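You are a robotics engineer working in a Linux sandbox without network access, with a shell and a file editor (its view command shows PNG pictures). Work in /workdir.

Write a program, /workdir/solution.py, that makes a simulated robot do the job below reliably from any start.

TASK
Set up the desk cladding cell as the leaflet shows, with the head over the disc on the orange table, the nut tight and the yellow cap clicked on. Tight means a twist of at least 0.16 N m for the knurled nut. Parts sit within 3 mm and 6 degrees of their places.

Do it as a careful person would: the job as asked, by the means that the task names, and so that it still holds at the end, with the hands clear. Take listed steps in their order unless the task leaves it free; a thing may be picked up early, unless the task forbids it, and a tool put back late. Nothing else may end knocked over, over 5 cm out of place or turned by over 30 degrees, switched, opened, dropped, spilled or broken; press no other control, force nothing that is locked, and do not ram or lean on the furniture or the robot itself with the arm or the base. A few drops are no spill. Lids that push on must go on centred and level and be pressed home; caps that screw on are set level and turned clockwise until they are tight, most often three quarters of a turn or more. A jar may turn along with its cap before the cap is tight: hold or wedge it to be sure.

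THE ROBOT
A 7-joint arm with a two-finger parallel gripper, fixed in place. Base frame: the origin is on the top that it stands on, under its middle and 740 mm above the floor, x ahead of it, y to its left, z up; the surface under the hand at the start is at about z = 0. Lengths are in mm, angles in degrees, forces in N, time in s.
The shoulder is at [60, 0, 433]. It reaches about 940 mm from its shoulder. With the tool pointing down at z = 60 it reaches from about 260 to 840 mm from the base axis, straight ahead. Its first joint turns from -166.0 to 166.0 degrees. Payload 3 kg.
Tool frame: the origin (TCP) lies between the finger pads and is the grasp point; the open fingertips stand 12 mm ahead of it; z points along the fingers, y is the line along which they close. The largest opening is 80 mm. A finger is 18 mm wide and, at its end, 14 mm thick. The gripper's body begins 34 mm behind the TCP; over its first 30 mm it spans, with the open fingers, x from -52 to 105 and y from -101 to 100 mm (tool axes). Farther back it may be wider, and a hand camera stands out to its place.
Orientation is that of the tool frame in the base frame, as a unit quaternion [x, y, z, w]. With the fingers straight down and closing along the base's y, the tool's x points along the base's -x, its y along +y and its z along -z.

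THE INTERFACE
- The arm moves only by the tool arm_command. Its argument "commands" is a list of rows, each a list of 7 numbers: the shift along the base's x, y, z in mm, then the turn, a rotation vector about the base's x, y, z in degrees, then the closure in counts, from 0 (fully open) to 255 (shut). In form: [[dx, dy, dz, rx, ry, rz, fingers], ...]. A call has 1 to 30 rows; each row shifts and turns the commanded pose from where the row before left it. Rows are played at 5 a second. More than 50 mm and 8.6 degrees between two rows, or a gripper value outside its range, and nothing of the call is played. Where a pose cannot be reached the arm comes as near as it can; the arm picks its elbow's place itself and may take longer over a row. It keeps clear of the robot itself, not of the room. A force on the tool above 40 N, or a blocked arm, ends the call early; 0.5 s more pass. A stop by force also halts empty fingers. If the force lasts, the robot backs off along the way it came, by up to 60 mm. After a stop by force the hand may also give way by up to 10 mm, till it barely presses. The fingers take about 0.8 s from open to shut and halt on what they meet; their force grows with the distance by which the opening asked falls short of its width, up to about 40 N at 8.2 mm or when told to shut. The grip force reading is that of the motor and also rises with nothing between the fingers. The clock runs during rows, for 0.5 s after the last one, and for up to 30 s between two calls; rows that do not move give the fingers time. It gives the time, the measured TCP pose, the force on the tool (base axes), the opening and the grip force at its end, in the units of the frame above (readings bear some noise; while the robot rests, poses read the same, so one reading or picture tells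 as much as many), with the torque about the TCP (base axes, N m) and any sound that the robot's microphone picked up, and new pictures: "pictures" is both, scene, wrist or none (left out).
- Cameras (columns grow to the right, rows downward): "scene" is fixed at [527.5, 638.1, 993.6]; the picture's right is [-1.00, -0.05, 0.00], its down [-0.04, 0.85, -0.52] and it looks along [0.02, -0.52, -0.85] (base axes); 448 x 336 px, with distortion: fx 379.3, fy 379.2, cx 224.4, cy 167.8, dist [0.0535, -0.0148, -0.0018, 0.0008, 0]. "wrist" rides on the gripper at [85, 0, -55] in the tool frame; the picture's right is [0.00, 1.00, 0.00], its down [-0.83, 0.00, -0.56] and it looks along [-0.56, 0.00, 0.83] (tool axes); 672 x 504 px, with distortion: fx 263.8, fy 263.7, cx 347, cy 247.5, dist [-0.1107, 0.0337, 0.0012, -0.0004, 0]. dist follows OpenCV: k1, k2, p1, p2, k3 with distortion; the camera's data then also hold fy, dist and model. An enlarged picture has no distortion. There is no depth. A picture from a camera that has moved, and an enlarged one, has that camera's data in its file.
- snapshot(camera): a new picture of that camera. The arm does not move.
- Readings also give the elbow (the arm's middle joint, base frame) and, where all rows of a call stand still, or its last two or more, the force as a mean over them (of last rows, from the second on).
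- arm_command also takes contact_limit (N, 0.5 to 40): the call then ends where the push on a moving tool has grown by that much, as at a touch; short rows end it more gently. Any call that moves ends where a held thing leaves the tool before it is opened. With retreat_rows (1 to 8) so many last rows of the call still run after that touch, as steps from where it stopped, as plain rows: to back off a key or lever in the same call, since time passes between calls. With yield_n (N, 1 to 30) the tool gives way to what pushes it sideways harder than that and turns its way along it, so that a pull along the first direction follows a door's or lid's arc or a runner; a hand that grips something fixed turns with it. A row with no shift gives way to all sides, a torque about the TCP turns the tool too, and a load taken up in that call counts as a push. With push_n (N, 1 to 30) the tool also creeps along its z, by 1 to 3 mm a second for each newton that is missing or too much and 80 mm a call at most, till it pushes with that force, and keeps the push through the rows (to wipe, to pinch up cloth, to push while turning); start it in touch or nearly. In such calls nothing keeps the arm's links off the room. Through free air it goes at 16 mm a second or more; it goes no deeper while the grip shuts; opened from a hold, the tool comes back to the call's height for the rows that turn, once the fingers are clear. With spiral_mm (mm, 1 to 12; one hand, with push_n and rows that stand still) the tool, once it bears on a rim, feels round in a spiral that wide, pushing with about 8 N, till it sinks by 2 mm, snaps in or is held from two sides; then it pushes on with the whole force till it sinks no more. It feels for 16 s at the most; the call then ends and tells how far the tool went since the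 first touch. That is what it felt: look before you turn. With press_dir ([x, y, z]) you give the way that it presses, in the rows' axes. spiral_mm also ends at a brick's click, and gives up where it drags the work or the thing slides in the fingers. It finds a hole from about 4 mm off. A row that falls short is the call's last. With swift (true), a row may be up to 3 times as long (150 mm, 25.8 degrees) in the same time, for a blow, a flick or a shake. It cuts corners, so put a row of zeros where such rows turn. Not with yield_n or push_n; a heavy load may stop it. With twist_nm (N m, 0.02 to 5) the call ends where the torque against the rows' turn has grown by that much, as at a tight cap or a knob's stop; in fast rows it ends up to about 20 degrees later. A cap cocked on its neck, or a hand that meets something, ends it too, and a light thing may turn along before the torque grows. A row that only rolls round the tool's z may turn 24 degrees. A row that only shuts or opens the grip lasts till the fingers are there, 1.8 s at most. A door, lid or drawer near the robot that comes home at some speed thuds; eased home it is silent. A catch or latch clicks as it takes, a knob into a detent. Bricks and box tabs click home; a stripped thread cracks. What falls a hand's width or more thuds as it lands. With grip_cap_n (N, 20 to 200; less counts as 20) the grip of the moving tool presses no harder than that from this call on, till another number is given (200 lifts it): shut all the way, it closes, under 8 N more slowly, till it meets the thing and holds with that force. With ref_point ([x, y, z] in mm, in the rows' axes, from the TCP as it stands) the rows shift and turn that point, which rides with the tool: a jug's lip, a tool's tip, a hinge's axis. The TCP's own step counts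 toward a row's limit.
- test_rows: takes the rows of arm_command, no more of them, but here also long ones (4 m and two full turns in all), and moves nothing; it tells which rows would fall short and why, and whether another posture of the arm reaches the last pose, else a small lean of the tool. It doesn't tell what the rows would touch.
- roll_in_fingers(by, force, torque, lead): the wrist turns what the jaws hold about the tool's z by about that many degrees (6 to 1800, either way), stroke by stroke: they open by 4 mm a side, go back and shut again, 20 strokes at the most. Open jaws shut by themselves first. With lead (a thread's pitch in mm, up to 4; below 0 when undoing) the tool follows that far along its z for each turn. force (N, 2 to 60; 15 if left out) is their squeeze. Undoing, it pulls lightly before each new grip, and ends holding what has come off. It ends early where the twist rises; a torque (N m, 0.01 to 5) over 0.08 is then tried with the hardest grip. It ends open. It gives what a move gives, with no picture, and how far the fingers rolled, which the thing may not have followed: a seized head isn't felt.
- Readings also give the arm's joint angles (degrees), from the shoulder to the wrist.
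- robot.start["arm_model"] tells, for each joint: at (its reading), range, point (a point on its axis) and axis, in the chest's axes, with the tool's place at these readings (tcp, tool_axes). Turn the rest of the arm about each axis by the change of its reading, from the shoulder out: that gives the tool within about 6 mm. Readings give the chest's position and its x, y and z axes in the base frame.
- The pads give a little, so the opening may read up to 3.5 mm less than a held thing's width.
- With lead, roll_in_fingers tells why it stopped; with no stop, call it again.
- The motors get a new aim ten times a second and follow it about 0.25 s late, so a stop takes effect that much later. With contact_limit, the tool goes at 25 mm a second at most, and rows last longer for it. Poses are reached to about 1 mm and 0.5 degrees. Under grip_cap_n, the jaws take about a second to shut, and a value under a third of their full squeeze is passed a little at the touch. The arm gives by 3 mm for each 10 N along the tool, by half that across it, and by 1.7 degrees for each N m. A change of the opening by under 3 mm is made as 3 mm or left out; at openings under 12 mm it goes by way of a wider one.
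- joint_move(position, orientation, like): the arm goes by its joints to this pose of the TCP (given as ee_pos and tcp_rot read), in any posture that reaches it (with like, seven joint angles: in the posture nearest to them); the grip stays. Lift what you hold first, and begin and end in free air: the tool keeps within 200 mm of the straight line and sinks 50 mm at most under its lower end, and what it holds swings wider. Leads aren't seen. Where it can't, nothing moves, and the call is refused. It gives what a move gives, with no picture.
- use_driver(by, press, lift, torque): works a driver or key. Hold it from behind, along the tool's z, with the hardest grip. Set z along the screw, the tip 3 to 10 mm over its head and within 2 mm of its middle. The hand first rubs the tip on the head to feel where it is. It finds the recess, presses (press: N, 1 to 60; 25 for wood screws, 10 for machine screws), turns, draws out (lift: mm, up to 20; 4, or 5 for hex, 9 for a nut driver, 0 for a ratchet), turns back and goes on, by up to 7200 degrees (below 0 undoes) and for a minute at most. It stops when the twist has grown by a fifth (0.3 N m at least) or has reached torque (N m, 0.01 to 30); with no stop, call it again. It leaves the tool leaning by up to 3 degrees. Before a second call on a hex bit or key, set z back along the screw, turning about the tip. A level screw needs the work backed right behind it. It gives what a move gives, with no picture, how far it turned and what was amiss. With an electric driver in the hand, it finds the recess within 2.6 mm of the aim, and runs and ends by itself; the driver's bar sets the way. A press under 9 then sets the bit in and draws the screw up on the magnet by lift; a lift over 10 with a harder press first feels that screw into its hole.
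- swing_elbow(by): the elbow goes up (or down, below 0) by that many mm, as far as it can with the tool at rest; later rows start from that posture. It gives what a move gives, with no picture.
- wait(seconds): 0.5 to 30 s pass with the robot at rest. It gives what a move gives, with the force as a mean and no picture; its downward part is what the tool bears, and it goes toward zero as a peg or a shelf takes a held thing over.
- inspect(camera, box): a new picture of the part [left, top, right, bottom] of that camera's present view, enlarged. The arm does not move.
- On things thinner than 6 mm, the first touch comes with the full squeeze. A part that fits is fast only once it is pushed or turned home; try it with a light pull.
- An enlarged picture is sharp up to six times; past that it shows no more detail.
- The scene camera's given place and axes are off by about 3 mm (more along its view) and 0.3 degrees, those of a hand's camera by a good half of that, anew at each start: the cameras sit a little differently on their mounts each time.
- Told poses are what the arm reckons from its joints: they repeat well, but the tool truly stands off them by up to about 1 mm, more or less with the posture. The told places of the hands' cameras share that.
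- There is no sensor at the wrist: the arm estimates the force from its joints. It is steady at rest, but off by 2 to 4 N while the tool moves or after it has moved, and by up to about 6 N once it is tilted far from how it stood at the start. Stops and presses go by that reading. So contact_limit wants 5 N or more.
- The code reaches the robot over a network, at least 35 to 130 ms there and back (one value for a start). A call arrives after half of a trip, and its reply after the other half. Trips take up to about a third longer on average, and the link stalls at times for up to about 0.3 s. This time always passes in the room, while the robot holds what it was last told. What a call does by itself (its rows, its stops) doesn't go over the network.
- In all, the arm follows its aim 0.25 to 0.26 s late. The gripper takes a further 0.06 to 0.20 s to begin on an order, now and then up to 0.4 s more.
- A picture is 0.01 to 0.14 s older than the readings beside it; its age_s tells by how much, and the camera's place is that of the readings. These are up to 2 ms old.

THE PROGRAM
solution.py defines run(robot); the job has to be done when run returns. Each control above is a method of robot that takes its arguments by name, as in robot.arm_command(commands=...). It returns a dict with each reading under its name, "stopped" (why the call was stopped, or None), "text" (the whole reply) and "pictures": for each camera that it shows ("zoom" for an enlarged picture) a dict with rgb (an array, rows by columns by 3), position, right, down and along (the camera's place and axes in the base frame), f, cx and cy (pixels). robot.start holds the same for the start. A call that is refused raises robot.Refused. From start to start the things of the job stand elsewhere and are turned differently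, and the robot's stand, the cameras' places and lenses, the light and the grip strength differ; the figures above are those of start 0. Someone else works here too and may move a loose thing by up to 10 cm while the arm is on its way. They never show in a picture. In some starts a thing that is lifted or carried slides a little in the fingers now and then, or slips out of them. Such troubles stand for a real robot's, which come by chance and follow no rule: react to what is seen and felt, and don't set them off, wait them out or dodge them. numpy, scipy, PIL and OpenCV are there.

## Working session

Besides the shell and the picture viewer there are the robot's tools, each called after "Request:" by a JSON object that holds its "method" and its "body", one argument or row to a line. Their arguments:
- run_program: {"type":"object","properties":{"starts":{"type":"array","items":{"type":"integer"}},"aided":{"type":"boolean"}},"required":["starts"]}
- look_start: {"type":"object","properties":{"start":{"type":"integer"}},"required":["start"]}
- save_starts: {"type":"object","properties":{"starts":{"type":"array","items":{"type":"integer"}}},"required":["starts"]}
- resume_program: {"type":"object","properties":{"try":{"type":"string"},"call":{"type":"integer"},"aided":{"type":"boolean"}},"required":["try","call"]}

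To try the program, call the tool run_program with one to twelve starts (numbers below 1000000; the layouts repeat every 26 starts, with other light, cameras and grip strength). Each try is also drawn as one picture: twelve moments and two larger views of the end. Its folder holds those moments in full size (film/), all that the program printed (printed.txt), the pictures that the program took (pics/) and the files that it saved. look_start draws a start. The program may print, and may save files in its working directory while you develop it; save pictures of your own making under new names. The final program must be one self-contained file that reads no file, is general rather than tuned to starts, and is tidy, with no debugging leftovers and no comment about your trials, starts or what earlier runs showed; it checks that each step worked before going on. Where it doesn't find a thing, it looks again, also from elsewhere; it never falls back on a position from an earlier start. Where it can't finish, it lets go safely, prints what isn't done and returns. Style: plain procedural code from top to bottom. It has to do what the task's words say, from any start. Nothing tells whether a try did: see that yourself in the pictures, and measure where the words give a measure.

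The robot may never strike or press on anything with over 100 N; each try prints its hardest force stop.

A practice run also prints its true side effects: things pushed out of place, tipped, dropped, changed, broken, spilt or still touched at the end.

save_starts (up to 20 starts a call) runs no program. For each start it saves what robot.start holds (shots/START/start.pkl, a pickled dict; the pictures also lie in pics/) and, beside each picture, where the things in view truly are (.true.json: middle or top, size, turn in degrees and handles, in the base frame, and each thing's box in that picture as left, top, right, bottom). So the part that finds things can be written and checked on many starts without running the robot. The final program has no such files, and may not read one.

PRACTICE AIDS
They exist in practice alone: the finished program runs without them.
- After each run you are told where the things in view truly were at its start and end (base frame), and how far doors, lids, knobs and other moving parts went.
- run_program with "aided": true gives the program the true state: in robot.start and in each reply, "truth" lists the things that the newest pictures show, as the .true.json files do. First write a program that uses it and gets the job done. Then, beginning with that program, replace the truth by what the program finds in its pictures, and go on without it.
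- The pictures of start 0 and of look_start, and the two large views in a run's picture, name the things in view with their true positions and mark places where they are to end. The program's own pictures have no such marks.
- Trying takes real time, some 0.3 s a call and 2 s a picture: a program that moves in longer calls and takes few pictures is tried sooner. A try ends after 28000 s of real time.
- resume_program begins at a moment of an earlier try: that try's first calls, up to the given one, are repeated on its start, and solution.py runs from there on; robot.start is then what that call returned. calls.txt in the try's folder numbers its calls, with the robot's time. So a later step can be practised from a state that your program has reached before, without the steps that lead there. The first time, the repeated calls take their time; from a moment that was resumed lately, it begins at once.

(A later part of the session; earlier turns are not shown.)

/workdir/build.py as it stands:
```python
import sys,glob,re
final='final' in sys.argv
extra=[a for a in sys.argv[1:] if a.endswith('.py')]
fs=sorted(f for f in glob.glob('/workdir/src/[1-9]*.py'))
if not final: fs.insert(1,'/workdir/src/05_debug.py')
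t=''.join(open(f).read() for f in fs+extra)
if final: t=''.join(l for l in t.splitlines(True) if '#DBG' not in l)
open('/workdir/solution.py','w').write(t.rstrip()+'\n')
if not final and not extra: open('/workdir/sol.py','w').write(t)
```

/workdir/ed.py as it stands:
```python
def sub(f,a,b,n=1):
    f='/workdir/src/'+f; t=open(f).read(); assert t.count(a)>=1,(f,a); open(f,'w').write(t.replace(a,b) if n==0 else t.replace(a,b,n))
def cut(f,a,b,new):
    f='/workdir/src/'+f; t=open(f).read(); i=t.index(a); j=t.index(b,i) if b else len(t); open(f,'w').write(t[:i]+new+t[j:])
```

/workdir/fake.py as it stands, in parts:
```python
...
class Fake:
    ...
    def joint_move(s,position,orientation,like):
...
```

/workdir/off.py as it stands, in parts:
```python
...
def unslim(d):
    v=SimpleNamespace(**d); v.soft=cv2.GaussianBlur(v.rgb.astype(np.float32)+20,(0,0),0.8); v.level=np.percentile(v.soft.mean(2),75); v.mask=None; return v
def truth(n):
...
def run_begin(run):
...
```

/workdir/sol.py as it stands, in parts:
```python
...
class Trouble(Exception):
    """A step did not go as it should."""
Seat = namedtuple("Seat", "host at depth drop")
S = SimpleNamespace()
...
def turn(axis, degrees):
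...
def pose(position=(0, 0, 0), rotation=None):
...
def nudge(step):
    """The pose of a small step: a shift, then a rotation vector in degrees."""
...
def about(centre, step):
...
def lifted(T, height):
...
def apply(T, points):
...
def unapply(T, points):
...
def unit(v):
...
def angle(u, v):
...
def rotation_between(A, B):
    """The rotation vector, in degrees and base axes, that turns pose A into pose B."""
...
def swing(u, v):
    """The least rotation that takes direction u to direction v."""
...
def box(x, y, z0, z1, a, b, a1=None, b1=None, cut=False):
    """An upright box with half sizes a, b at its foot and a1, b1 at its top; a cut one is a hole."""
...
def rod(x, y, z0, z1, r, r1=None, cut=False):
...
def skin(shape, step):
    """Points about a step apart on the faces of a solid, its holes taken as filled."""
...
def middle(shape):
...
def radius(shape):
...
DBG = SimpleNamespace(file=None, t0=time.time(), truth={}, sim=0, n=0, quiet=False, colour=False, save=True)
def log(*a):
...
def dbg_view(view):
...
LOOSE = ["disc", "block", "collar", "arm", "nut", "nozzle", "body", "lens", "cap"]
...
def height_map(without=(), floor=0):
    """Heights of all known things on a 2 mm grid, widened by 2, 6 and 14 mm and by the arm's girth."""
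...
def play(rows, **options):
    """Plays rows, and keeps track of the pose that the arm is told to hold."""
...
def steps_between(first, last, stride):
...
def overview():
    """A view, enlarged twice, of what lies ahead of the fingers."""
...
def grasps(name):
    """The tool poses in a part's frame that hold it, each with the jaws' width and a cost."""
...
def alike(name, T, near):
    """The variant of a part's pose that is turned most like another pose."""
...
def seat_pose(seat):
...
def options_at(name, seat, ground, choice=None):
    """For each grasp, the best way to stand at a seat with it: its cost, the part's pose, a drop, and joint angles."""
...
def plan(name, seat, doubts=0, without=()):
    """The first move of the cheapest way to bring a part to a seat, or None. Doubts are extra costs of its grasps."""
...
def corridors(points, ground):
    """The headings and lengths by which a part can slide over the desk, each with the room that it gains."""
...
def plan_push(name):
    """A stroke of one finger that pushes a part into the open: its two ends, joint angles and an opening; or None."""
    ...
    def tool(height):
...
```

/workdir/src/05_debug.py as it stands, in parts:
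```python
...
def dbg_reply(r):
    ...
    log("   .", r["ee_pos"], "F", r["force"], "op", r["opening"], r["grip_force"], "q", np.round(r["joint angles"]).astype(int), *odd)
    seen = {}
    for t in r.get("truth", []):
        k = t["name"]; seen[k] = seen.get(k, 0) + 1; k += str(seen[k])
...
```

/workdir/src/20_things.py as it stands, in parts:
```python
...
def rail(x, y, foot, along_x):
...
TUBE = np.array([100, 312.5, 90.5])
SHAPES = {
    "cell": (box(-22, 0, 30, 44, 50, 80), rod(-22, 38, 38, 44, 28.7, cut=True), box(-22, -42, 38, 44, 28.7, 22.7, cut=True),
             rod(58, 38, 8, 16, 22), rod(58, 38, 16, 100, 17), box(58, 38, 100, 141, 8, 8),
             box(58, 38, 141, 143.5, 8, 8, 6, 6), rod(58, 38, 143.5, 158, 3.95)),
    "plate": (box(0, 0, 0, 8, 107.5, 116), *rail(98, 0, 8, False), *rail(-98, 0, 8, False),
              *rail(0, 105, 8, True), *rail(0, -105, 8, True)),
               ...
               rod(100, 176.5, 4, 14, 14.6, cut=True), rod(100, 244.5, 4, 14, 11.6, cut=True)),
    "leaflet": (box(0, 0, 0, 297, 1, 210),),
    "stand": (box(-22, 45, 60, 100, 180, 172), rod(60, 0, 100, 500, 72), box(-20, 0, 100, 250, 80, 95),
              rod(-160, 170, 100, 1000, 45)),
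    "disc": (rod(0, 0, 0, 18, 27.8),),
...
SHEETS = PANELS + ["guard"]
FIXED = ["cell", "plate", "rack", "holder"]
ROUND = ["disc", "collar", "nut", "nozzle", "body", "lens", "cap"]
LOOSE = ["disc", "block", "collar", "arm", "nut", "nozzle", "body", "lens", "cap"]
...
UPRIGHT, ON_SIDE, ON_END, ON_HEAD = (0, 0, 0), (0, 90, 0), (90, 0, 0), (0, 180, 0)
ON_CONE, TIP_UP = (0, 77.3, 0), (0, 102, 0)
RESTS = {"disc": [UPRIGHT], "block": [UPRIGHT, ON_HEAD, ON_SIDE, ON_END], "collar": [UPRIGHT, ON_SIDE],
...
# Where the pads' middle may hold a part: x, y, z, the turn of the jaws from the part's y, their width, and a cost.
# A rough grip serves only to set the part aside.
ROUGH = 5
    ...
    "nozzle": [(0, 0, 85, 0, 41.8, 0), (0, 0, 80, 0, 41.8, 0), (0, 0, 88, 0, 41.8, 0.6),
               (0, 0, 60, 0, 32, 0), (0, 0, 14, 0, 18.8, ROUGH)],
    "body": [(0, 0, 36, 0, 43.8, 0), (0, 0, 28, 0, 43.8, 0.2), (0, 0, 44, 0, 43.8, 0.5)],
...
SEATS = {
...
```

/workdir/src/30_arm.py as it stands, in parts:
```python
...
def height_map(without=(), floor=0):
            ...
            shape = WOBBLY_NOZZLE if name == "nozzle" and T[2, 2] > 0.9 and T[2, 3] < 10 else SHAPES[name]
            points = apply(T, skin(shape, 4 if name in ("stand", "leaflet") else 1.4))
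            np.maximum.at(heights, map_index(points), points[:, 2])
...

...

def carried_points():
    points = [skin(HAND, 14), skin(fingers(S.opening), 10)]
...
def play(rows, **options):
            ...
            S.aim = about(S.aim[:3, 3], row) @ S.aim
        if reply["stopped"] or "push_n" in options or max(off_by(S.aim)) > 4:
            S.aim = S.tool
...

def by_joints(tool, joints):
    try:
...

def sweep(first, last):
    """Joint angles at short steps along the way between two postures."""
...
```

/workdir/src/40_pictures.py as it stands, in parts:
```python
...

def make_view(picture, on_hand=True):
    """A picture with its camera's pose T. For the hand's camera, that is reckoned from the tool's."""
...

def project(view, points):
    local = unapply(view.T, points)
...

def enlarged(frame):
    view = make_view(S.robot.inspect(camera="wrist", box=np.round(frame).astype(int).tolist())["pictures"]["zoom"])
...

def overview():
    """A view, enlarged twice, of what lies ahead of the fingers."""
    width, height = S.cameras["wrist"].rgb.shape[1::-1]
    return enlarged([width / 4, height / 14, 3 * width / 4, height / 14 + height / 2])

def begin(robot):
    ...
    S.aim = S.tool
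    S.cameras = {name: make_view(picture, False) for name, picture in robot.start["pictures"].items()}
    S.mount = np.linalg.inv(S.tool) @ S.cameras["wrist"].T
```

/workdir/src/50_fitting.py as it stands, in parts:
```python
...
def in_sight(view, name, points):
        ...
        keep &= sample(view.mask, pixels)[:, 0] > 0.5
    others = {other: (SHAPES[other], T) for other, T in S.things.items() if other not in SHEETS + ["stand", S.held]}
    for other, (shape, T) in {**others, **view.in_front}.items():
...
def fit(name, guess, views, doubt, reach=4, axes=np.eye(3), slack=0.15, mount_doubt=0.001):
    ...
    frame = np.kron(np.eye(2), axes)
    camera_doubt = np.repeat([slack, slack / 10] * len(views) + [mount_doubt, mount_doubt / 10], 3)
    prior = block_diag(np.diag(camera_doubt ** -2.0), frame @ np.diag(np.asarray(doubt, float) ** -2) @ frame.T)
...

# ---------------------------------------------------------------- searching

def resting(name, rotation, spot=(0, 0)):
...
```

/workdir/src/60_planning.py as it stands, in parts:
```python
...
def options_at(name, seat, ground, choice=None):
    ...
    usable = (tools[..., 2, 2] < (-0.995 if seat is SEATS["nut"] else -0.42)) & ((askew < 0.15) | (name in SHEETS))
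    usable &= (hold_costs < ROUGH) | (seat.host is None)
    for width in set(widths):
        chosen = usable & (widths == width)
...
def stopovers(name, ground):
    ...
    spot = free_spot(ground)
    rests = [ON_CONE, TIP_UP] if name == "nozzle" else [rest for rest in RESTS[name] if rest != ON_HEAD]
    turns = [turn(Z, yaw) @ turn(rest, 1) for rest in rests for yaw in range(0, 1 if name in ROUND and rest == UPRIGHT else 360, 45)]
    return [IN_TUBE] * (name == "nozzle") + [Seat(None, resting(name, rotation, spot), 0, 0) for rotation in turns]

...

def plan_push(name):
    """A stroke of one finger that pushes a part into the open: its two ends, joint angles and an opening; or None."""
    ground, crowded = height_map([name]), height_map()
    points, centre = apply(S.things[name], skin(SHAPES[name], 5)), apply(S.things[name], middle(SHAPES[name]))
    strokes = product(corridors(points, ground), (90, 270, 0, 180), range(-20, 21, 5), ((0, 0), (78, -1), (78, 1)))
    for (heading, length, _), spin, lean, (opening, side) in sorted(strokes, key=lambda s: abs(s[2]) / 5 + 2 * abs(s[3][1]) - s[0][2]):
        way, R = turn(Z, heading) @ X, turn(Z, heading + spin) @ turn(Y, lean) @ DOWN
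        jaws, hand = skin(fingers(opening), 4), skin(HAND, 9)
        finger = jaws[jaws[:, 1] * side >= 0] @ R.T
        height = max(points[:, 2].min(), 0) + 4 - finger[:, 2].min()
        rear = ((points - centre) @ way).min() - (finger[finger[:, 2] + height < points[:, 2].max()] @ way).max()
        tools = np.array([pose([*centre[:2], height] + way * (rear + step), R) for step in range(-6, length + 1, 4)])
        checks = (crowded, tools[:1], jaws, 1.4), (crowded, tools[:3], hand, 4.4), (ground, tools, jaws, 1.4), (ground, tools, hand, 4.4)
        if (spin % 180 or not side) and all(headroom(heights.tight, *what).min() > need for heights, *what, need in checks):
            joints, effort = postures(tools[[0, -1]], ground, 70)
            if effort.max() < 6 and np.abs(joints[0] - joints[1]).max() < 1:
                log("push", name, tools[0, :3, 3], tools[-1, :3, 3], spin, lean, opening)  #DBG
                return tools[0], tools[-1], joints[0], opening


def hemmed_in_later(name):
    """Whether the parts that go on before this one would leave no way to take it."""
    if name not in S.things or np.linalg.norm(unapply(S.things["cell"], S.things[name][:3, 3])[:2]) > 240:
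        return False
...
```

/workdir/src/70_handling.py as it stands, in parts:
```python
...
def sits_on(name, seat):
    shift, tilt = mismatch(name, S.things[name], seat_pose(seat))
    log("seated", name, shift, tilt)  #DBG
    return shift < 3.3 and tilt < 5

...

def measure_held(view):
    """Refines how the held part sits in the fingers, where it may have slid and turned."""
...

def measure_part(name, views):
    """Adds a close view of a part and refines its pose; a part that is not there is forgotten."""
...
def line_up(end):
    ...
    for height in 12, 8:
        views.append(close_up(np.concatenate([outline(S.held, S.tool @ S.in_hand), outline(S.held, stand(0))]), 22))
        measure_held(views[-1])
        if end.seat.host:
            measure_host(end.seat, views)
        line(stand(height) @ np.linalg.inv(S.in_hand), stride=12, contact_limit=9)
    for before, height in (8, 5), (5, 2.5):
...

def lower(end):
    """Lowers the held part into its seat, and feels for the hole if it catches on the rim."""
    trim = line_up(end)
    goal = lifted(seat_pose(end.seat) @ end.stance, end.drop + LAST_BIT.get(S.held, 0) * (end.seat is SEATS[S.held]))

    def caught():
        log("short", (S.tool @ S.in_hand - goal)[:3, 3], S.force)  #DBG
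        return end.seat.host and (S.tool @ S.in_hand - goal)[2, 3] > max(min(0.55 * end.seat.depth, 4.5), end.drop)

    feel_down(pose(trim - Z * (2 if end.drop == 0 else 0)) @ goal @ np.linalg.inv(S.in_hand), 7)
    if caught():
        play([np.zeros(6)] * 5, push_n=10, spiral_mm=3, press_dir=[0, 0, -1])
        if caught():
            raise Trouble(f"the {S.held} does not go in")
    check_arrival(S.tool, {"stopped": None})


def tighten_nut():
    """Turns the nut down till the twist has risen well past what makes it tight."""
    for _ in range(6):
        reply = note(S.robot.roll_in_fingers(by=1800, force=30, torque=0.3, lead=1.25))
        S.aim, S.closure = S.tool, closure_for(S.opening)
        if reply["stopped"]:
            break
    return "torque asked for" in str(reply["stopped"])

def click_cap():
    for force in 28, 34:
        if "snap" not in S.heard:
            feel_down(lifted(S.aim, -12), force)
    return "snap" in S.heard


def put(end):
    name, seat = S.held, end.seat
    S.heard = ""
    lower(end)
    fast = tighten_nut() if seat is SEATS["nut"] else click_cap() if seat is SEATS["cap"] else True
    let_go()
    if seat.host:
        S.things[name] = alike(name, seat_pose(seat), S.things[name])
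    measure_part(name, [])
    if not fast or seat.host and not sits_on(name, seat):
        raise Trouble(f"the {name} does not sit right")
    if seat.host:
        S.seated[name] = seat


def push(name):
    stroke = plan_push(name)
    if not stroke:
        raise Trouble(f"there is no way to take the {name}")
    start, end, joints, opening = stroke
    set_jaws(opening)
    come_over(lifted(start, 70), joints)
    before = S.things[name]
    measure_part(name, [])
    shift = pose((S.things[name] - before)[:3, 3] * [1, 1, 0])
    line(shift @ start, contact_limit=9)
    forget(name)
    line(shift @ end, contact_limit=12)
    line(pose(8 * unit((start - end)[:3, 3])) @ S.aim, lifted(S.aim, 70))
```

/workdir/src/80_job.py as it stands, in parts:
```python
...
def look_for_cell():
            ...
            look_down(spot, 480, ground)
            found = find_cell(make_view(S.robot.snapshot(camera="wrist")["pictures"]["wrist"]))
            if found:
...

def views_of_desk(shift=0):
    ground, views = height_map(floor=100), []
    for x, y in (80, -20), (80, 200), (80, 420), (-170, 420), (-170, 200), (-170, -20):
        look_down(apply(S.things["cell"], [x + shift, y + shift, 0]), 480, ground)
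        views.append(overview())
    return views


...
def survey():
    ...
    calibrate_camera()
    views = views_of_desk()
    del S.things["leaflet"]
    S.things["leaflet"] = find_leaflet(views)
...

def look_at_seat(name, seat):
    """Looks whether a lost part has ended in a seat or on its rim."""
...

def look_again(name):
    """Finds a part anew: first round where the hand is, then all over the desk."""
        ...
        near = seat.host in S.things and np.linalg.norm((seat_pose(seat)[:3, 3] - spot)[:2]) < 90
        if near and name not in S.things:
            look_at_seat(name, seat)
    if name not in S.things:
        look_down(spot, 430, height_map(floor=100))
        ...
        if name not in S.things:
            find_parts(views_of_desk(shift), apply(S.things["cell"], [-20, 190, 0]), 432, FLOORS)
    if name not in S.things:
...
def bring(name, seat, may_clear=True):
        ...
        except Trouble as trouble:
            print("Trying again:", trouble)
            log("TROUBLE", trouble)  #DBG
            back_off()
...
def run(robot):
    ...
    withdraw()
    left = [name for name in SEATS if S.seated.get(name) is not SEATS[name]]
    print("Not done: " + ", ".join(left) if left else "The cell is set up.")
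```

View /workdir/tmp/m.png

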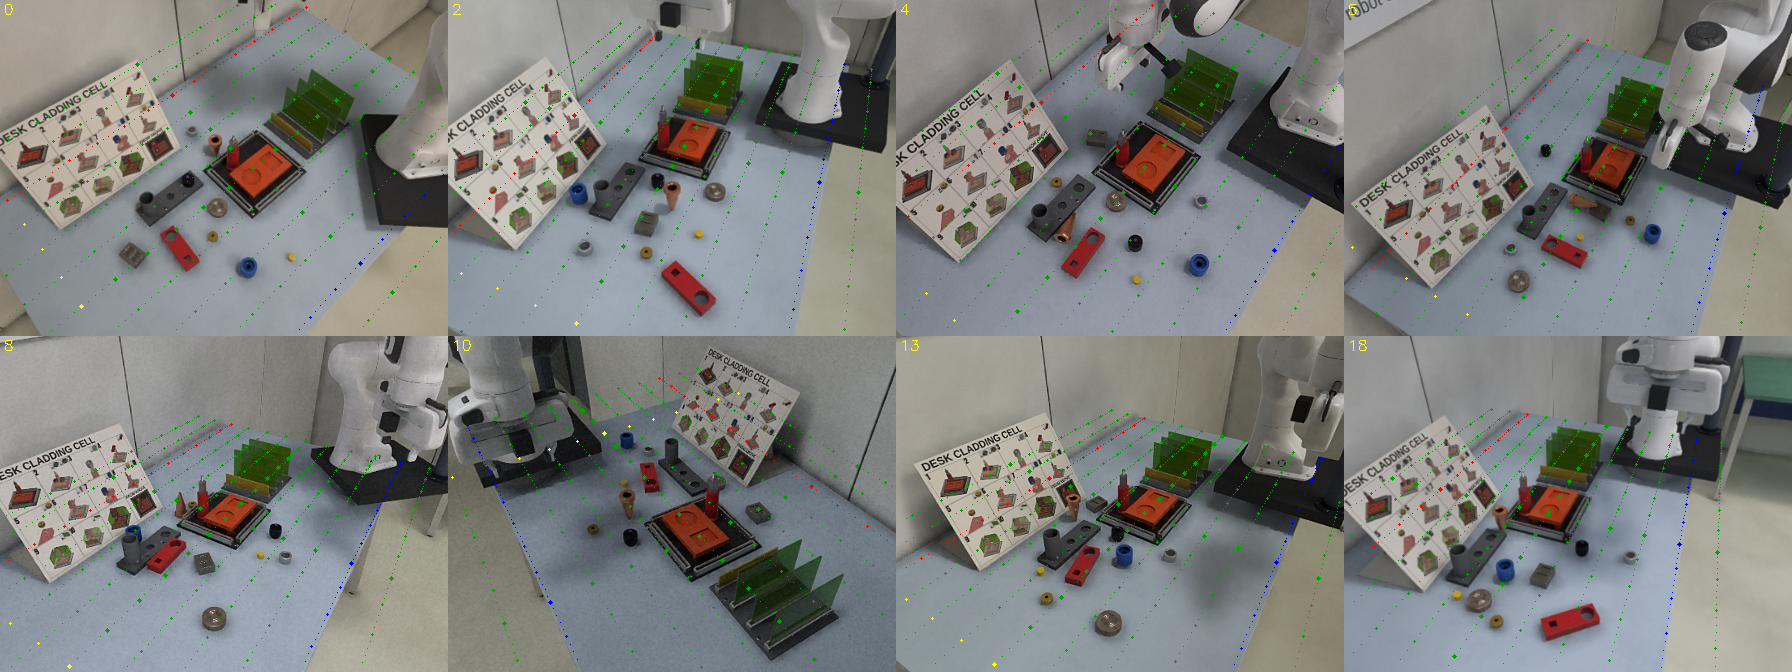

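```bash
cd /workdir && cp -r src tmp/src_0310 && cat > tmp/p1.py <<'E'
import sys; sys.path.insert(0,'/workdir')
from ed import *
# things
sub('20_things.py','''SHAPES = {
    "cell": (box(-22, 0, 30, 44, 50, 80), rod(-22, 38, 38, 44, 28.7, cut=True), box(-22, -42, 38, 44, 28.7, 22.7, cut=True),
             rod(58''','''TABLE = box(-22, 0, 30, 44, 50, 80), rod(-22, 38, 38, 44, 28.7, cut=True), box(-22, -42, 38, 44, 28.7, 22.7, cut=True)
SHAPES = {
    "cell": (*TABLE, rod(58''')
sub('20_things.py','''"plate": (box(0, 0, 0, 8, 107.5, 116),''','''"plate": (*TABLE, box(0, 0, 0, 8, 107.5, 116),''')
sub('20_things.py','''    "leaflet": (box(0, 0, 0, 297, 1, 210),),
''','''    "leaflet": (box(0, 0, 0, 297, 1, 210),),
    "wall": (box(470, 100, 1496, 1500, 50, 900),),
''')
sub('20_things.py','''FIXED = ["cell", "plate", "rack", "holder"]
''','''FIXED = ["cell", "plate", "rack", "holder", "wall"]
ROOM = ["stand", "wall"]
''')
sub('20_things.py','''(0, 0, 60, 0, 32, 0), (0, 0, 14, 0, 18.8, ROUGH)],''','''(0, 0, 60, 0, 32, 0), (0, 0, 53, 0, 32, 0.8)],''')
sub('30_arm.py','''4 if name in ("stand", "leaflet") else 1.4''','''4 if name in ROOM + ["leaflet"] else 1.4''')
sub('50_fitting.py','''SHEETS + ["stand", S.held]}''','''SHEETS + ROOM + [S.held]}''')
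# arm
sub('30_arm.py','''        if reply["stopped"] or "push_n" in options or max(off_by(S.aim)) > 4:''','''        if reply["stopped"] or "push_n" in options or "out of reach" in reply["text"]:''')
cut('30_arm.py','def by_joints','def sweep','''def by_joints(tool, joints, halvings=3):
    """Goes to a pose in the given posture. A way that the robot refuses is taken in halves."""
    try:
        reply = note(S.robot.joint_move(position=tool[:3, 3].tolist(), like=np.degrees(joints).tolist(),
                                        orientation=Rotation.from_matrix(tool[:3, :3]).as_quat().tolist()))
    except S.robot.Refused:
        log("   refused", halvings, np.degrees(S.joints).round(), np.degrees(joints).round())  #DBG
        if not halvings:
            return line(tool)
        halfway = (S.joints + joints) / 2
        by_joints(forward(halfway[None])[0][0], halfway, halvings - 1)
        return by_joints(tool, joints, halvings - 1)
    log("   posture off", np.degrees(S.joints - joints).round()) if np.abs(S.joints - joints).max() > 0.2 else 0  #DBG
    S.aim = tool if max(off_by(tool)) < 2 else S.tool
    check_arrival(tool, reply)


''')
sub('30_arm.py','''def carried_points():''','''def arm_solids():
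    """The links of the arm as rods, each with its pose."""
    (tool,), (pivots,), _ = forward(S.joints[None])
    ends = S.shoulder * [1, 1, 0], S.shoulder, pivots[3], pivots[5], tool[:3, 3] - 190 * tool[:3, 2]
    return {f"link {k}": ((rod(0, 0, -50, 50 + round(np.linalg.norm(last - first), -1), 72),), pose(first, swing(Z, last - first)))
            for k, (first, last) in enumerate(zip(ends, ends[1:]))}


def carried_points():''')
# pictures
cut('40_pictures.py','def make_view','def project','''def make_view(picture, camera=None):
    """A picture with its camera's pose T, corrected as far as that camera is known, and with what may hide things in it."""
    T = pose(picture["position"], Rotation.from_matrix(
        np.stack([picture["right"], picture["down"], picture["along"]], 1)).as_matrix())
    rgb = np.asarray(picture["rgb"])
    view = SimpleNamespace(T=T, f=picture["f"], centre=np.array([picture["cx"], picture["cy"]]), lens=picture.get("dist"),
                           rgb=rgb, soft=cv2.GaussianBlur(rgb.astype(np.float32) + 20, (0, 0), 0.8),
                           in_front={}, mask=None, slack=0)
    view.level = np.percentile(view.soft.mean(2), 75)
    if camera == "wrist":
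        view.tool = pose(S.tool[:3, 3], T[:3, :3] @ S.mount[:3, :3].T)
        view.T = view.tool @ S.mount @ nudge(S.mount_error)
        view.in_front = {"hand": (PALM + fingers(S.opening), view.tool)}
    if camera == "scene":
        view.tool, view.T, view.slack = S.tool, S.cameras["scene"].T, 0.3
        view.in_front = {"hand": (HAND + fingers(S.opening), S.tool), **arm_solids()}
    if S.held:
        view.in_front[S.held] = SHAPES[S.held], view.tool @ S.in_hand
    dbg_view(view)  #DBG
    return view


''')
cut('40_pictures.py','def enlarged','def overview','''def enlarged(camera, frame):
    return make_view(S.robot.inspect(camera=camera, box=np.round(frame).astype(int).tolist())["pictures"]["zoom"], camera)


def close_up(points, margin=0, camera="wrist"):
    """A new view, enlarged round some points."""
    S.cameras["wrist"].T = S.tool @ S.mount
    whole = S.cameras[camera]
    size = np.array(whole.rgb.shape[1::-1])
    pixels = np.clip(project(whole, points), 0, size)
    spare = margin * whole.f / np.linalg.norm(np.mean(points, 0) - whole.T[:3, 3])
    half = size / 2 * np.clip(((np.ptp(pixels, axis=0) + 2 * spare + 8) / size).max(), 1 / 6, 0.98)
    centre = np.clip((pixels.min(0) + pixels.max(0)) / 2, half, size - half)
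    return enlarged(camera, np.concatenate([centre - half, centre + half]))


def look_down(spot, height, ground, face=None):
    """Takes the hand's camera over a spot, or as near as the arm gets; or to one side, to see a face that points so."""
    tools, costs = [], []
    inward = unit((S.shoulder - spot) * [1, 1, 0])
    for back, side in product((-160, -80, 0, 80, 160, 240, 320), [0] if face is None else (-150, 0, 150)):
        shift = back * inward + side * np.cross(Z, inward)
        eye = np.array([*spot[:2], height]) + shift
        for yaw in range(0, 360, 45):
            R = swing(-Z, unit(spot - eye)) @ turn(Z, yaw) @ turn(Y, 16) @ DOWN
            tools.append(pose(eye - R @ S.mount[:3, 3], R))
            costs.append(np.linalg.norm(shift) / 60 + (0 if face is None else max(0, 140 - abs(shift @ face)) / 15))
    joints, effort = postures(np.array(tools), ground)
    cost = costs + effort + 0.3 * np.abs(joints - S.joints).max(1)
    cost[headroom(ground.roomy, np.array(tools), carried_points()) < 25] = np.inf
    if not np.isfinite(cost.min()):
        raise Trouble("the camera can't be taken there")
    travel(tools[cost.argmin()], joints[cost.argmin()], ground)


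''')
sub('40_pictures.py','return enlarged([width','return enlarged("wrist", [width')
sub('40_pictures.py','make_view(picture, False)','make_view(picture)')
sub('80_job.py','''["pictures"]["wrist"]))''','''["pictures"]["wrist"], "wrist"))''')
# fitting
sub('50_fitting.py','''    camera_doubt = np.repeat([slack, slack / 10] * len(views) + [mount_doubt, mount_doubt / 10], 3)''',
'''    camera_doubt = np.kron([max(slack, view.slack) for view in views] + [mount_doubt], [1, 1, 1, 0.1, 0.1, 0.1])''')
sub('50_fitting.py','''# ---------------------------------------------------------------- searching
''','''def register(views, name, doubt, shifts=((0, 0),)):
    """Corrects the pose of the scene's camera, and of its views, by a thing whose pose is known."""
    results = []
    for x, y in shifts:
        T = S.cameras["scene"].T @ pose([x, y, 0])
        shifted = [SimpleNamespace(**{**vars(view), "T": T, "slack": 0}) for view in views]
        result = fit(name, S.things[name], shifted, [0.01] * 6, 2 + doubt, slack=0.01, mount_doubt=doubt)
        results.append((result.surplus, result.share, T @ nudge(result.mount_error)))
    _, share, T = max(results, key=lambda result: result[0])
    log("register", name, share, unapply(T, S.things[name][:3, 3]) - unapply(S.cameras["scene"].T, S.things[name][:3, 3]), [round(r[0]) for r in results])  #DBG
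    for view in [S.cameras["scene"], *views] * (share > 0.35):
        view.T = T


# ---------------------------------------------------------------- searching
''')
E
python3 tmp/p1.py; sed -i 's/v.mask=None; return v/v.mask=None; v.slack=getattr(v,"slack",0); return v/' off.py; grep -n "SHAPES\[\"cell\"\]\|\"cell\": (" -A2 src/20_things.py | head
```

```text
16:    "cell": (*TABLE, rod(58, 38, 8, 16, 22), rod(58, 38, 16, 100, 17), box(58, 38, 100, 141, 8, 8),
17-             box(58, 38, 141, 143.5, 8, 8, 6, 6), rod(58, 38, 143.5, 158, 3.95)),
18-    "plate": (*TABLE, box(0, 0, 0, 8, 107.5, 116), *rail(98, 0, 8, False), *rail(-98, 0, 8, False),
```

```bash
cd /workdir && cat > tmp/p2.py <<'E'
import sys; sys.path.insert(0,'/workdir')
from ed import *
cut('20_things.py','TABLE = box','    "rack":','''TABLE_AND_POST = (box(-22, 0, 30, 44, 50, 80), rod(-22, 38, 38, 44, 28.7, cut=True), box(-22, -42, 38, 44, 28.7, 22.7, cut=True),
                  rod(58, 38, 8, 16, 22), rod(58, 38, 16, 100, 17), box(58, 38, 100, 141, 8, 8),
                  box(58, 38, 141, 143.5, 8, 8, 6, 6), rod(58, 38, 143.5, 158, 3.95))
SHAPES = {
    "cell": TABLE_AND_POST,
    "plate": (*TABLE_AND_POST, box(0, 0, 0, 8, 107.5, 116), *rail(98, 0, 8, False), *rail(-98, 0, 8, False),
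              *rail(0, 105, 8, True), *rail(0, -105, 8, True)),
''')
sub('50_fitting.py','''    others = {other: (SHAPES[other], T) for other, T in S.things.items() if other not in SHEETS + ROOM + [S.held]}
''','''    ignored = SHEETS + ROOM + [S.held] + (FIXED if name in FIXED else ["cell"])
    others = {other: (SHAPES[other], T) for other, T in S.things.items() if other not in ignored}
''')
cut('50_fitting.py','def register','# -----','''def register(views, name, doubt, shifts=((0, 0),)):
    """Corrects the pose of views from the scene's camera by a thing whose own pose is known."""
    results = []
    for x, y in shifts:
        T = views[0].T @ pose([x, y, 0])
        shifted = [SimpleNamespace(**{**vars(view), "T": T, "slack": 0}) for view in views]
        result = fit(name, S.things[name], shifted, [0.01] * 6, 2 + doubt, slack=0.01, mount_doubt=doubt)
        results.append((result.surplus, result.share, T @ nudge(result.mount_error)))
    _, share, T = max(results, key=lambda result: result[0])
    log("register", name, share, unapply(T, S.things[name][:3, 3]) - unapply(views[0].T, S.things[name][:3, 3]), [round(r[0]) for r in results])  #DBG
    if share > 0.35:
        for view in views:
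            view.T = T


''')
cut('70_handling.py','def measure_held','def measure_part','''def measure_held(views):
    """Refines how the held part sits in the fingers, where it may have slid and turned."""
    name, before, tool, results = S.held, S.in_hand, views[0].tool, []
    down, step = tool[2, :3] * [-1, 0, -1], np.clip(300 / radius(SHAPES[name]), 3, 7)
    for slide, lean in product((0, 4, 8), step * np.array([0, 1, -1, 2, -2, 3, -3])):
        guess = tool @ about(PAD * Z, [*slide * down, 0, lean, 0]) @ before
        results.append(fit(name, guess, views, [2, 0.3, 1.5, 0.3, 2, 0.3], 4, tool[:3, :3], 0.05))
        if min(results[0].share, results[0].newest) > 0.52:
            break
    result = max(results, key=lambda other: other.share + 0.06 * (other is results[0]))
    S.in_hand = np.linalg.inv(tool) @ result.T
    log("held", name, "share", result.share, len(results), "moved", apply(S.in_hand, middle(SHAPES[name])) - apply(before, middle(SHAPES[name])), rotation_between(before, S.in_hand), "first", results[0].share, results[0].newest, "at", apply(result.T, middle(SHAPES[name])), "tilt", angle(result.T[:3, 2], Z))  #DBG
    views[0].in_front[name] = SHAPES[name], result.T
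    if max(mismatch(name, S.in_hand, before)) > 4:
        raise Trouble(f"the {name} has slid in the fingers")


''')
sub('70_handling.py','''        views.append(close_up(np.concatenate([outline(S.held, S.tool @ S.in_hand), outline(S.held, stand(0))]), 22))
        measure_held(views[-1])
        if end.seat.host:
            measure_host(end.seat, views)
''','''        both = np.concatenate([outline(S.held, S.tool @ S.in_hand), outline(S.held, stand(0))])
        views.append(close_up(both, 22))
        from_afar = close_up(both, 12, "scene")
        if end.seat.host:
            measure_host(end.seat, views)
            register([from_afar], end.seat.host, 1.5)
        measure_held([views[-1], from_afar])
''')
cut('70_handling.py','def lower','def tighten_nut','''def lower(end):
    """Lowers the held part into its seat, and feels for the hole if it catches on the rim."""
    trim, sheet = line_up(end), S.held in SHEETS
    goal = lifted(seat_pose(end.seat) @ end.stance, end.drop + LAST_BIT.get(S.held, 0) * (end.seat is SEATS[S.held]))

    def caught():
        log("short", (S.tool @ S.in_hand - goal)[:3, 3], S.force)  #DBG
        allowed = 2 if sheet else max(min(0.55 * end.seat.depth, 4.5), end.drop)
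        return end.seat.host and (S.tool @ S.in_hand - goal)[2, 3] > allowed

    feel_down(pose(trim - Z * (2 if end.drop == 0 else 0)) @ goal @ np.linalg.inv(S.in_hand), 7)
    if caught() and not sheet:
        play([np.zeros(6)] * 5, push_n=10, spiral_mm=3, press_dir=[0, 0, -1])
    check_arrival(S.tool, {"stopped": None})
    if caught():
        raise Trouble(f"the {S.held} does not go in")


def ease_off():
    """Takes back the part of the last move that only pressed."""
    play(steps_between(S.aim, pose(Z * (S.tool - S.aim)[2, 3]) @ S.aim, 5))


''')
cut('70_handling.py','def click_cap','def push','''def click_cap():
    """Presses harder step by step, as the arm gives about 3 mm for 10 N, till the cap is heard to snap on."""
    while "snap" not in S.heard and (S.tool - S.aim)[2, 3] < 9:
        if play([[0, 0, -1, 0, 0, 0]] * 2)["stopped"] or S.tool[2, 3] < (seat_pose(SEATS["cap"]) @ np.linalg.inv(S.in_hand))[2, 3] - 6:
            break
    return "snap" in S.heard


def look_at_seat(name, seat):
    """Looks from a little way off whether a part is in a seat or on its rim, and tells how well the best pose fits."""
    place, sheet = seat_pose(seat), name in SHEETS
    look_down(place[:3, 3], max(place[2, 3] + 250, 380), height_map(), place[:3, 1] if sheet else None)
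    views = [close_up(outline(name, place), 25, camera) for camera in ("wrist", "scene")]
    if sheet:
        result = fit(seat.host, S.things[seat.host], views[:1], [3, 3, 1, 0.3, 0.3, 1], 4)
        update(seat.host, levelled(result.T, result.T[:3, 3]))
        guesses = [seat_pose(seat) @ about(85 * end * X, [0, 0, 0, 0, 5.4 * end, 0]) @ pose(rotation=turn(X, lean))
                   for end in (0, 1, -1) for lean in (0, 2.5, -2.5, 5, -5)]
    else:
        guesses = [lifted(place, height) for height in range(0, seat.depth + 3, 6)]
    register(views[1:], seat.host, 1.5)
    results = [fit(name, guess, views, [3, 3, 2, 1.5, 1.5, 1.5], 4) for guess in guesses]
    best = max(results, key=lambda result: result.share)
    log("at seat", name, seat.host, [round(float(r.share), 2) for r in results], apply(np.linalg.inv(seat_pose(seat)) @ best.T, middle(SHAPES[name])) - middle(SHAPES[name]), rotation_between(pose(), np.linalg.inv(seat_pose(seat)) @ best.T))  #DBG
    if best.share > 0.45 and (sheet or colour_fits(name, best.T, views[:1])):
        S.things[name] = best.T
    else:
        forget(name)


def put(end):
    name, seat = S.held, end.seat
    S.heard = ""
    lower(end)
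    fast = tighten_nut() if seat is SEATS["nut"] else click_cap() if seat is SEATS["cap"] else True
    ease_off()
    let_go()
    if seat.host:
        S.things[name] = alike(name, seat_pose(seat), S.things[name])
    if name in SHEETS:
        look_at_seat(name, seat)
    else:
        measure_part(name, [])
    if not fast or name not in S.things or seat.host and not sits_on(name, seat):
        raise Trouble(f"the {name} does not sit right")
    if seat.host:
        S.seated[name] = seat


''')
cut('80_job.py','def look_at_seat','def look_again','')
sub('80_job.py','''        if near and name not in S.things:
            look_at_seat(name, seat)
''','''        if near and name not in S.things and not any(other is seat for other in S.seated.values()):
            look_at_seat(name, seat)
            if name in S.things and sits_on(name, seat) and name not in LAST_BIT:
                S.seated[name] = seat
''')
sub('80_job.py','''def views_of_desk(shift=0):
    ground, views = height_map(floor=100), []
    for x, y in (80, -20), (80, 200), (80, 420), (-170, 420), (-170, 200), (-170, -20):
        look_down(apply(S.things["cell"], [x + shift, y + shift, 0]), 480, ground)
        views.append(overview())
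    return views
''','''def tour_of_desk(shift=0):
    """Takes the hand's camera over each part of the desk in turn."""
    ground = height_map(floor=100)
    for x, y in (80, -20), (80, 200), (80, 420), (-170, 420), (-170, 200), (-170, -20):
        yield look_down(apply(S.things["cell"], [x + shift, y + shift, 0]), 480, ground)
''')
sub('80_job.py','''    views = views_of_desk()
''','''    views, from_afar = zip(*[(overview(), close_up(outline("cell", S.things["cell"]), 25, "scene")) for _ in tour_of_desk()])
    from_afar = sorted(from_afar, key=lambda view: len(edges_in_view(view, "plate", S.things["plate"])[0]))[-2:]
    register(from_afar, "plate", 3, product((-10, -5, 0, 5, 10), repeat=2))
    S.cameras["scene"].T = from_afar[0].T
''')
sub('80_job.py','find_parts(views_of_desk(shift),','find_parts([overview() for _ in tour_of_desk(shift)],')
E
python3 tmp/p2.py; python3 build.py; cat t12.py | head -30
```

```text
from off import *
DBG.quiet=True; n=int(sys.argv[1])
start=pickle.load(open(f'shots/{n}/start.pkl','rb')); begin(SimpleNamespace(start=start))
S.things=pickle.load(open(f'tmp/things{n}.pkl','rb'))
for o in LOOSE[:5]: S.things[o]=seat_pose(SEATS[o])
g=height_map(['nozzle']); H,W,C=grasps('nozzle')
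seats=[Seat(None,S.things['nozzle'],20,0),SEATS['nozzle']]+stopovers('nozzle',g)+[Seat(None,seat_pose(IN_TUBE),74,0)]
O=[options_at('nozzle',s,g) for s in seats]
print('z lean | src arm tube cone tipup tubesrc')
for k in range(len(H)):
    c=[o.cost[k] for o in O]
    if np.isfinite(c).any(): print(round(apply(H[k],PAD*Z)[2]), round(np.degrees(np.arctan2(-H[k][0,2],-H[k][2,2]))), np.round(c,1))
```

```bash
cd /workdir && cat > tmp/p3.py <<'E'
import sys; sys.path.insert(0,'/workdir')
from ed import *
cut('70_handling.py','''    while "snap" not in''','''    return "snap" in''','''    for _ in range(8):
        if "snap" in S.heard or (S.tool - S.aim)[2, 3] > 9 or play([[0, 0, -1, 0, 0, 0]] * 2)["stopped"]:
            break
''')
cut('70_handling.py','def put(end)','def push','''def put(end):
    name, seat, fasten = S.held, end.seat, {"nut": tighten_nut, "cap": click_cap}.get(S.held)
    S.heard = ""
    lower(end)
    if fasten and seat.host:
        if not fasten():
            raise Trouble(f"the {name} does not get fast")
        S.seated[name] = seat
    ease_off()
    let_go()
    if seat.host:
        S.things[name] = alike(name, seat_pose(seat), S.things[name])
    if name in SHEETS:
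        look_at_seat(name, seat)
    elif name not in S.seated:
        measure_part(name, [])
    if seat.host:
        if name not in S.things or not sits_on(name, seat):
            raise Trouble(f"the {name} does not sit right")
        S.seated[name] = seat


''')
sub('70_handling.py','return shift < 3.3 and tilt < 5','return shift < 3 and tilt < (3 if name in SHEETS else 5)')
E
python3 tmp/p3.py; python3 build.py; cat > t12.py <<'E'
from vw import *
run=sys.argv[1]; run_begin(run); DBG.quiet=False; S.things['wall']=S.things['cell']
for o in LOOSE[:int(sys.argv[2])]: S.things[o]=seat_pose(SEATS[o]); S.seated[o]=SEATS[o]
g=height_map(['nozzle']); H,W,C=grasps('nozzle')
seats=[Seat(None,S.things['nozzle'],20,0),SEATS['nozzle']]
O=[options_at('nozzle',s,g) for s in seats]
print([(round(apply(H[k],PAD*Z)[2]), round(np.degrees(np.arctan2(-H[k][0,2],-H[k][2,2]))), round(float(O[0].cost[k]),1)) for k in range(len(H)) if np.isfinite(O[0].cost[k])])
t=time.time(); print(plan('nozzle',SEATS['nozzle']) is not None,time.time()-t)
pts=apply(S.things['nozzle'],skin(SHAPES['nozzle'],5)); print([(h,int(l),round(float(m))) for h,l,m in corridors(pts,g)])
t=time.time(); print(plan_push('nozzle') is not None,time.time()-t)
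E
python3 t12.py 012_start4 5; python3 t12.py 012_start8 3;  python3 t12.py 012_start8 5
```

```text
[]
False 3.527449607849121
[(90, 70, 8), (90, 100, 19), (95, 70, 12), (95, 100, 22), (100, 40, 6), (100, 70, 15), (100, 100, 25), (105, 40, 8), (105, 70, 18), (105, 100, 28), (110, 40, 11), (110, 70, 20), (110, 100, 31), (115, 40, 13), (115, 70, 22), (115, 100, 33), (120, 40, 15), (120, 70, 25), (120, 100, 36), (125, 40, 16), (125, 70, 27), (125, 100, 38), (130, 40, 18), (130, 70, 29), (130, 100, 40), (135, 40, 19), (135, 70, 31), (135, 100, 42), (140, 40, 21), (140, 70, 33), (140, 100, 44), (145, 40, 22), (145, 70, 35), (145, 100, 46), (150, 40, 23), (150, 70, 36), (150, 100, 47), (155, 40, 24), (155, 70, 38), (155, 100, 49), (160, 40, 25), (160, 70, 39), (160, 100, 50), (165, 40, 26), (165, 70, 40), (165, 100, 51), (170, 40, 27), (170, 70, 41), (170, 100, 52), (175, 40, 27), (175, 70, 42), (175, 100, 53), (180, 40, 28), (180, 70, 43), (180, 100, 53), (185, 40, 28), (185, 70, 44), (185, 100, 54), (190, 40, 29), (190, 70, 45), (190, 100, 55), (195, 40, 29), (195, 70, 45), (195, 100, 55), (200, 40, 29), (200, 70, 45), (200, 100, 56), (205, 40, 29), (205, 70, 45), (205, 100, 56), (210, 40, 29), (210, 70, 45), (210, 100, 56), (215, 40, 29), (215, 70, 45), (215, 100, 56), (220, 40, 28), (220, 70, 44), (220, 100, 56), (225, 40, 28), (225, 70, 44), (225, 100, 55), (230, 40, 27), (230, 70, 43), (230, 100, 55), (235, 40, 26), (235, 70, 42), (235, 100, 54), (240, 40, 25), (240, 70, 41), (240, 100, 53), (245, 40, 24), (245, 70, 40), (245, 100, 52), (250, 40, 22), (250, 70, 39), (250, 100, 50), (255, 40, 20), (255, 70, 37), (255, 100, 49), (260, 40, 18), (260, 70, 34), (260, 100, 46), (265, 40, 15), (265, 70, 30), (265, 100, 42), (270, 40, 12), (270, 70, 24), (270, 100, 36)]
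False 2.7170920372009277
[]
False 3.4863040447235107
[(0, 40, 12), (5, 40, 13), (10, 40, 14), (10, 70, 5), (15, 40, 15), (15, 70, 8), (20, 40, 15), (20, 70, 10), (25, 40, 15), (25, 70, 12), (30, 40, 14), (30, 70, 11), (35, 40, 12), (35, 70, 10), (40, 40, 10), (45, 40, 7), (260, 40, 8), (260, 70, 18), (260, 100, 28), (265, 40, 10), (265, 70, 17), (265, 100, 23), (270, 40, 12), (270, 70, 15), (270, 100, 18), (275, 40, 12), (275, 70, 12), (275, 100, 14), (280, 40, 12), (280, 70, 9), (280, 100, 9), (285, 40, 12), (285, 70, 5), (285, 100, 4), (290, 40, 11), (295, 40, 10), (300, 40, 9), (305, 40, 8), (310, 40, 7), (315, 40, 7), (320, 40, 7), (325, 40, 7), (330, 40, 7), (335, 40, 8), (340, 40, 8), (345, 40, 9), (350, 40, 10), (355, 40, 11)]
False 1.084662675857544
[]
False 3.937281847000122
[(0, 40, 15), (5, 40, 15), (5, 70, 5), (10, 40, 16), (10, 70, 9), (15, 40, 16), (15, 70, 12), (20, 40, 16), (20, 70, 14), (20, 100, 5), (25, 40, 15), (25, 70, 15), (25, 100, 5), (30, 40, 13), (30, 70, 14), (35, 40, 11), (35, 70, 12), (40, 40, 8), (45, 40, 5), (225, 70, 9), (225, 100, 20), (230, 40, 7), (230, 70, 15), (230, 100, 27), (235, 40, 10), (235, 70, 19), (235, 100, 32), (240, 40, 13), (240, 70, 22), (240, 100, 35), (245, 40, 15), (245, 70, 24), (245, 100, 36), (250, 40, 17), (250, 70, 25), (250, 100, 36), (255, 40, 18), (255, 70, 25), (255, 100, 35), (260, 40, 18), (260, 70, 24), (260, 100, 31), (265, 40, 18), (265, 70, 22), (265, 100, 27), (270, 40, 18), (270, 70, 20), (270, 100, 22), (275, 40, 18), (275, 70, 16), (275, 100, 17), (280, 40, 17), (280, 70, 13), (280, 100, 12), (285, 40, 16), (285, 70, 9), (285, 100, 8), (290, 40, 15), (290, 70, 4), (295, 40, 14), (300, 40, 13), (305, 40, 12), (310, 40, 11), (315, 40, 10), (320, 40, 10), (325, 40, 10), (330, 40, 11), (335, 40, 11), (340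, 40, 12), (345, 40, 13), (350, 40, 13), (355, 40, 14)]
False 2.2045562267303467
```

```bash
cd /workdir && python3 lg.py 012_start8 'plan nozzle|grip nozzle' | cut -c1-170; t=$(python3 lg.py 012_start8 'grip nozzle' | sed -n 2p | cut -d' ' -f1); python3 lg.py 012_start8 . -v $t:$((t+14)) | cut -c1-190 | head -24
```

```text
== 012_start8
221 plan nozzle to None stopover cost 18.17 1.67 1.75 grip [0. 0. 14.] leans [40 38] askew [0 0] drop 0.0
240 grip nozzle 18.8 18.3 [1.1 -0.2 1.4]
== 012_start8
240 . [673.6 45.8 75.0] F [1.1 -0.2 1.4] op 18.3 40.8 q [2 71 1 57 3 92 5]
240 grip nozzle 18.8 18.3 [1.1 -0.2 1.4]
241 . [673.1 45.4 114.7] F [-0.6 0.3 -2.8] op 18.3 41.4 q [2 65 1 61 3 94 5]
241 truth powder nozzle [671.0 46.0 83.0] yaw -137.0 tilt 180
241 travel 1 1 to [552.41 410.12 88.15] q [20. 54. 14. 92. 33. 50. -130.]
242 . [673.2 45.8 159.2] F [0.4 -0.4 -2.8] op 18.3 40.9 q [2 60 1 64 3 96 6]
242 truth powder nozzle [672.0 47.0 127.0] yaw -137.0 tilt 180
245 . [641.0 248.0 136.7] F [-0.1 -0.9 -2.4] op 17.7 41.3 q [11 54 8 80 18 74 -60]
245 truth powder nozzle [630.0 269.0 112.0] yaw -76.0 tilt 143
247 . [554.1 410.0 134.9] F [-0.3 -1.0 -1.1] op 0.0 31.9 q [19 48 15 95 33 53 -128] stopped: the held thing left the tool
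247 truth powder nozzle [435.0 443.0 14.0] yaw -46.0 tilt 79
247 TROUBLE the nozzle slipped in the fingers
249 . [553.4 410.0 214.1] F [0.8 0.2 -0.7] op 0.0 31.4 q [18 39 16 98 32 58 -124]
249 truth powder nozzle [353.0 478.0 20.0] yaw 3.0 tilt 105
249 travel 0 0 to [507.54 456.43 355.] q [52. 21. -3. 102. -17. 59. -77.]
251 . [508.0 456.6 354.9] F [-1.0 -0.1 0.9] op 0.0 31.9 q [49 21 0 102 -19 60 -76] heard: thud thud thud thud
251 truth powder nozzle [-258.0 943.0 -726.0] yaw -150.0 tilt 77
251 posture off [-3. 0. 4. -0. -2. 1. 1.]
251 view 41
251 check nut 0.0 -2.25
251 check body 0.0 -2.25
251 check lens 0.64 46.35
251 check cap 0.58 30.83
```

```bash
cd /workdir && cat > tmp/p4.py <<'E'
import sys; sys.path.insert(0,'/workdir')
from ed import *
sub('20_things.py','(0, 0, 53, 0, 32, 0.8)],','(0, 0, 24, 0, 23.4, ROUGH)],')
sub('20_things.py','A rough grip serves only to set the part aside.','A rough grip serves only to set the part aside as it stands.')
sub('60_planning.py','(seat.host is None)\n','(seat.host is None and abs(seat.at[2, 2] - S.things[name][2, 2]) < 0.05)\n')
cut('60_planning.py','    rests = [ON_CONE','    return [IN_TUBE]','''    rests = [ON_CONE, TIP_UP, ON_HEAD] if name == "nozzle" else [rest for rest in RESTS[name] if rest != ON_HEAD]
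    turns = [turn(Z, yaw) @ turn(rest, 1) for rest in rests
             for yaw in range(0, 1 if name in ROUND and rest in (UPRIGHT, ON_HEAD) else 360, 45)]
''')
cut('60_planning.py','def plan_push','def hemmed_in_later','''def plan_push(name):
    """A stroke of one finger that pushes a part into the open: its two ends, joint angles and an opening; or None."""
    ground, crowded = height_map([name]), height_map()
    points, centre = apply(S.things[name], skin(SHAPES[name], 5)), apply(S.things[name], middle(SHAPES[name]))
    tips = [max(points[:, 2].min(), 0) + rise for rise in (4, 11, 18) if rise < np.ptp(points[:, 2]) / 2]
    strokes = product(corridors(points, ground), (90, 270, 0, 180), range(-30, 31, 10), ((0, 0), (78, -1), (78, 1)), tips)
    strokes = sorted(strokes, key=lambda s: abs(s[2]) / 5 + 2 * abs(s[3][1]) + s[4] / 4 - s[0][2])
    for (heading, length, _), spin, lean, (opening, side), tip in strokes:
        way, R = turn(Z, heading) @ X, turn(Z, heading + spin) @ turn(Y, lean) @ DOWN
        jaws, hand = skin(fingers(opening), 4), skin(HAND, 9)
        finger = jaws[jaws[:, 1] * side >= 0] @ R.T
        finger, shift = finger + (tip - finger[:, 2].min()) * Z, pose([*centre[:2], tip - finger[:, 2].min()], R)
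        rear = ((points - centre) @ way).min() - (finger[finger[:, 2] < points[:, 2].max()] @ way).max()
        tools = np.array([pose(way * (rear + step)) @ shift for step in range(-6, length + 1, 4)])
        checks = (crowded, tools[:1], jaws, 1.4), (crowded, tools[:3], hand, 4.4), (ground, tools, jaws, 1.4), (ground, tools, hand, 4.4)
        if (spin % 180 or not side) and all(headroom(heights.tight, *what).min() > need for heights, *what, need in checks):
            joints, effort = postures(tools[[0, -1]], ground, 70)
            if effort.max() < 6 and np.abs(joints[0] - joints[1]).max() < 1:
                log("push", name, tools[0, :3, 3], tools[-1, :3, 3], heading, spin, lean, opening, side, tip)  #DBG
                return tools[0], tools[-1], joints[0], opening


''')
E
python3 tmp/p4.py; python3 build.py; sed -i '/^pts=/d' t12.py; python3 t12.py 012_start4 5; python3 t12.py 012_start8 3
```

```text
[]
False 3.925692081451416
[0s 7r] push nozzle [405.28 625.31  32.35] [301.67 634.38  32.35] 175 90 20 0 0 18
True 1.0124986171722412
[(24, -170, 0.2), (24, -160, 0.6), (24, -150, 1.1), (24, -140, 1.7), (24, -130, 2.5), (24, -120, 3.4), (24, 140, 1.8), (24, 150, 1.1), (24, 160, 0.6), (24, 170, 0.2), (24, 180, 0.0)]
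[0s 6r] plan nozzle to None stopover cost 25.08 0.0 0.0 grip [ 0.  0. 24.] leans [0, 0] askew [0, 0] drop 0.0
True 4.35878324508667
False 3.1647398471832275
```

```bash
cd /workdir && cat >> src/05_debug.py <<'E'


TRUE_NAMES = dict(disc="workpiece", block="die", collar="collar", arm="head arm", nut="nut", nozzle="nozzle", body="body", lens="lens", cap="dust", guard="guard")
def dbg_true(name, T):
    c = apply(T, middle(SHAPES[name]))
    ts = [t for t in getattr(DBG, "latest", []) if TRUE_NAMES.get(name, "panel") in t["name"]]
    if not ts: return "unseen"
    t = min(ts, key=lambda t: np.linalg.norm(t["centre"] - c))
    return f"TRUE-EST {np.round(t['centre'] - c, 1)} tilt {t['tilt']}/{angle(T[:3, 2], Z):.1f}"
def dbg_final():
    seen = []
    for cam in "scene", "wrist":
        S.robot.snapshot(camera=cam); note(S.robot.wait(seconds=0.5)); seen += DBG.latest
    DBG.latest, ideal, out = seen, dict(S.things), []
    for name, seat in SEATS.items():
        ideal[name] = ideal[seat.host] @ seat.at
        out.append(name + " " + dbg_true(name, ideal[name]).replace("TRUE-EST ", "").split("/")[0])
    log("FINAL", "; ".join(out))
E
cat > tmp/p5.py <<'E'
import sys; sys.path.insert(0,'/workdir')
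from ed import *
sub('05_debug.py','    seen = {}\n','    seen = {}; DBG.latest = r.get("truth", [])\n')
sub('70_handling.py','''"at", apply(result.T, middle(SHAPES[name])), "tilt", angle(result.T[:3, 2], Z))''','dbg_true(name, result.T))')
sub('70_handling.py','log("seated", name, shift, tilt)','log("seated", name, shift, tilt, dbg_true(name, S.things[name]))')
sub('80_job.py','''    left = [name for''','''    dbg_final()  #DBG
    left = [name for''')
sub('80_job.py','''            print("Trying again:", trouble)
''','')
E
python3 tmp/p5.py; python3 build.py
```

```text
(no output)
```

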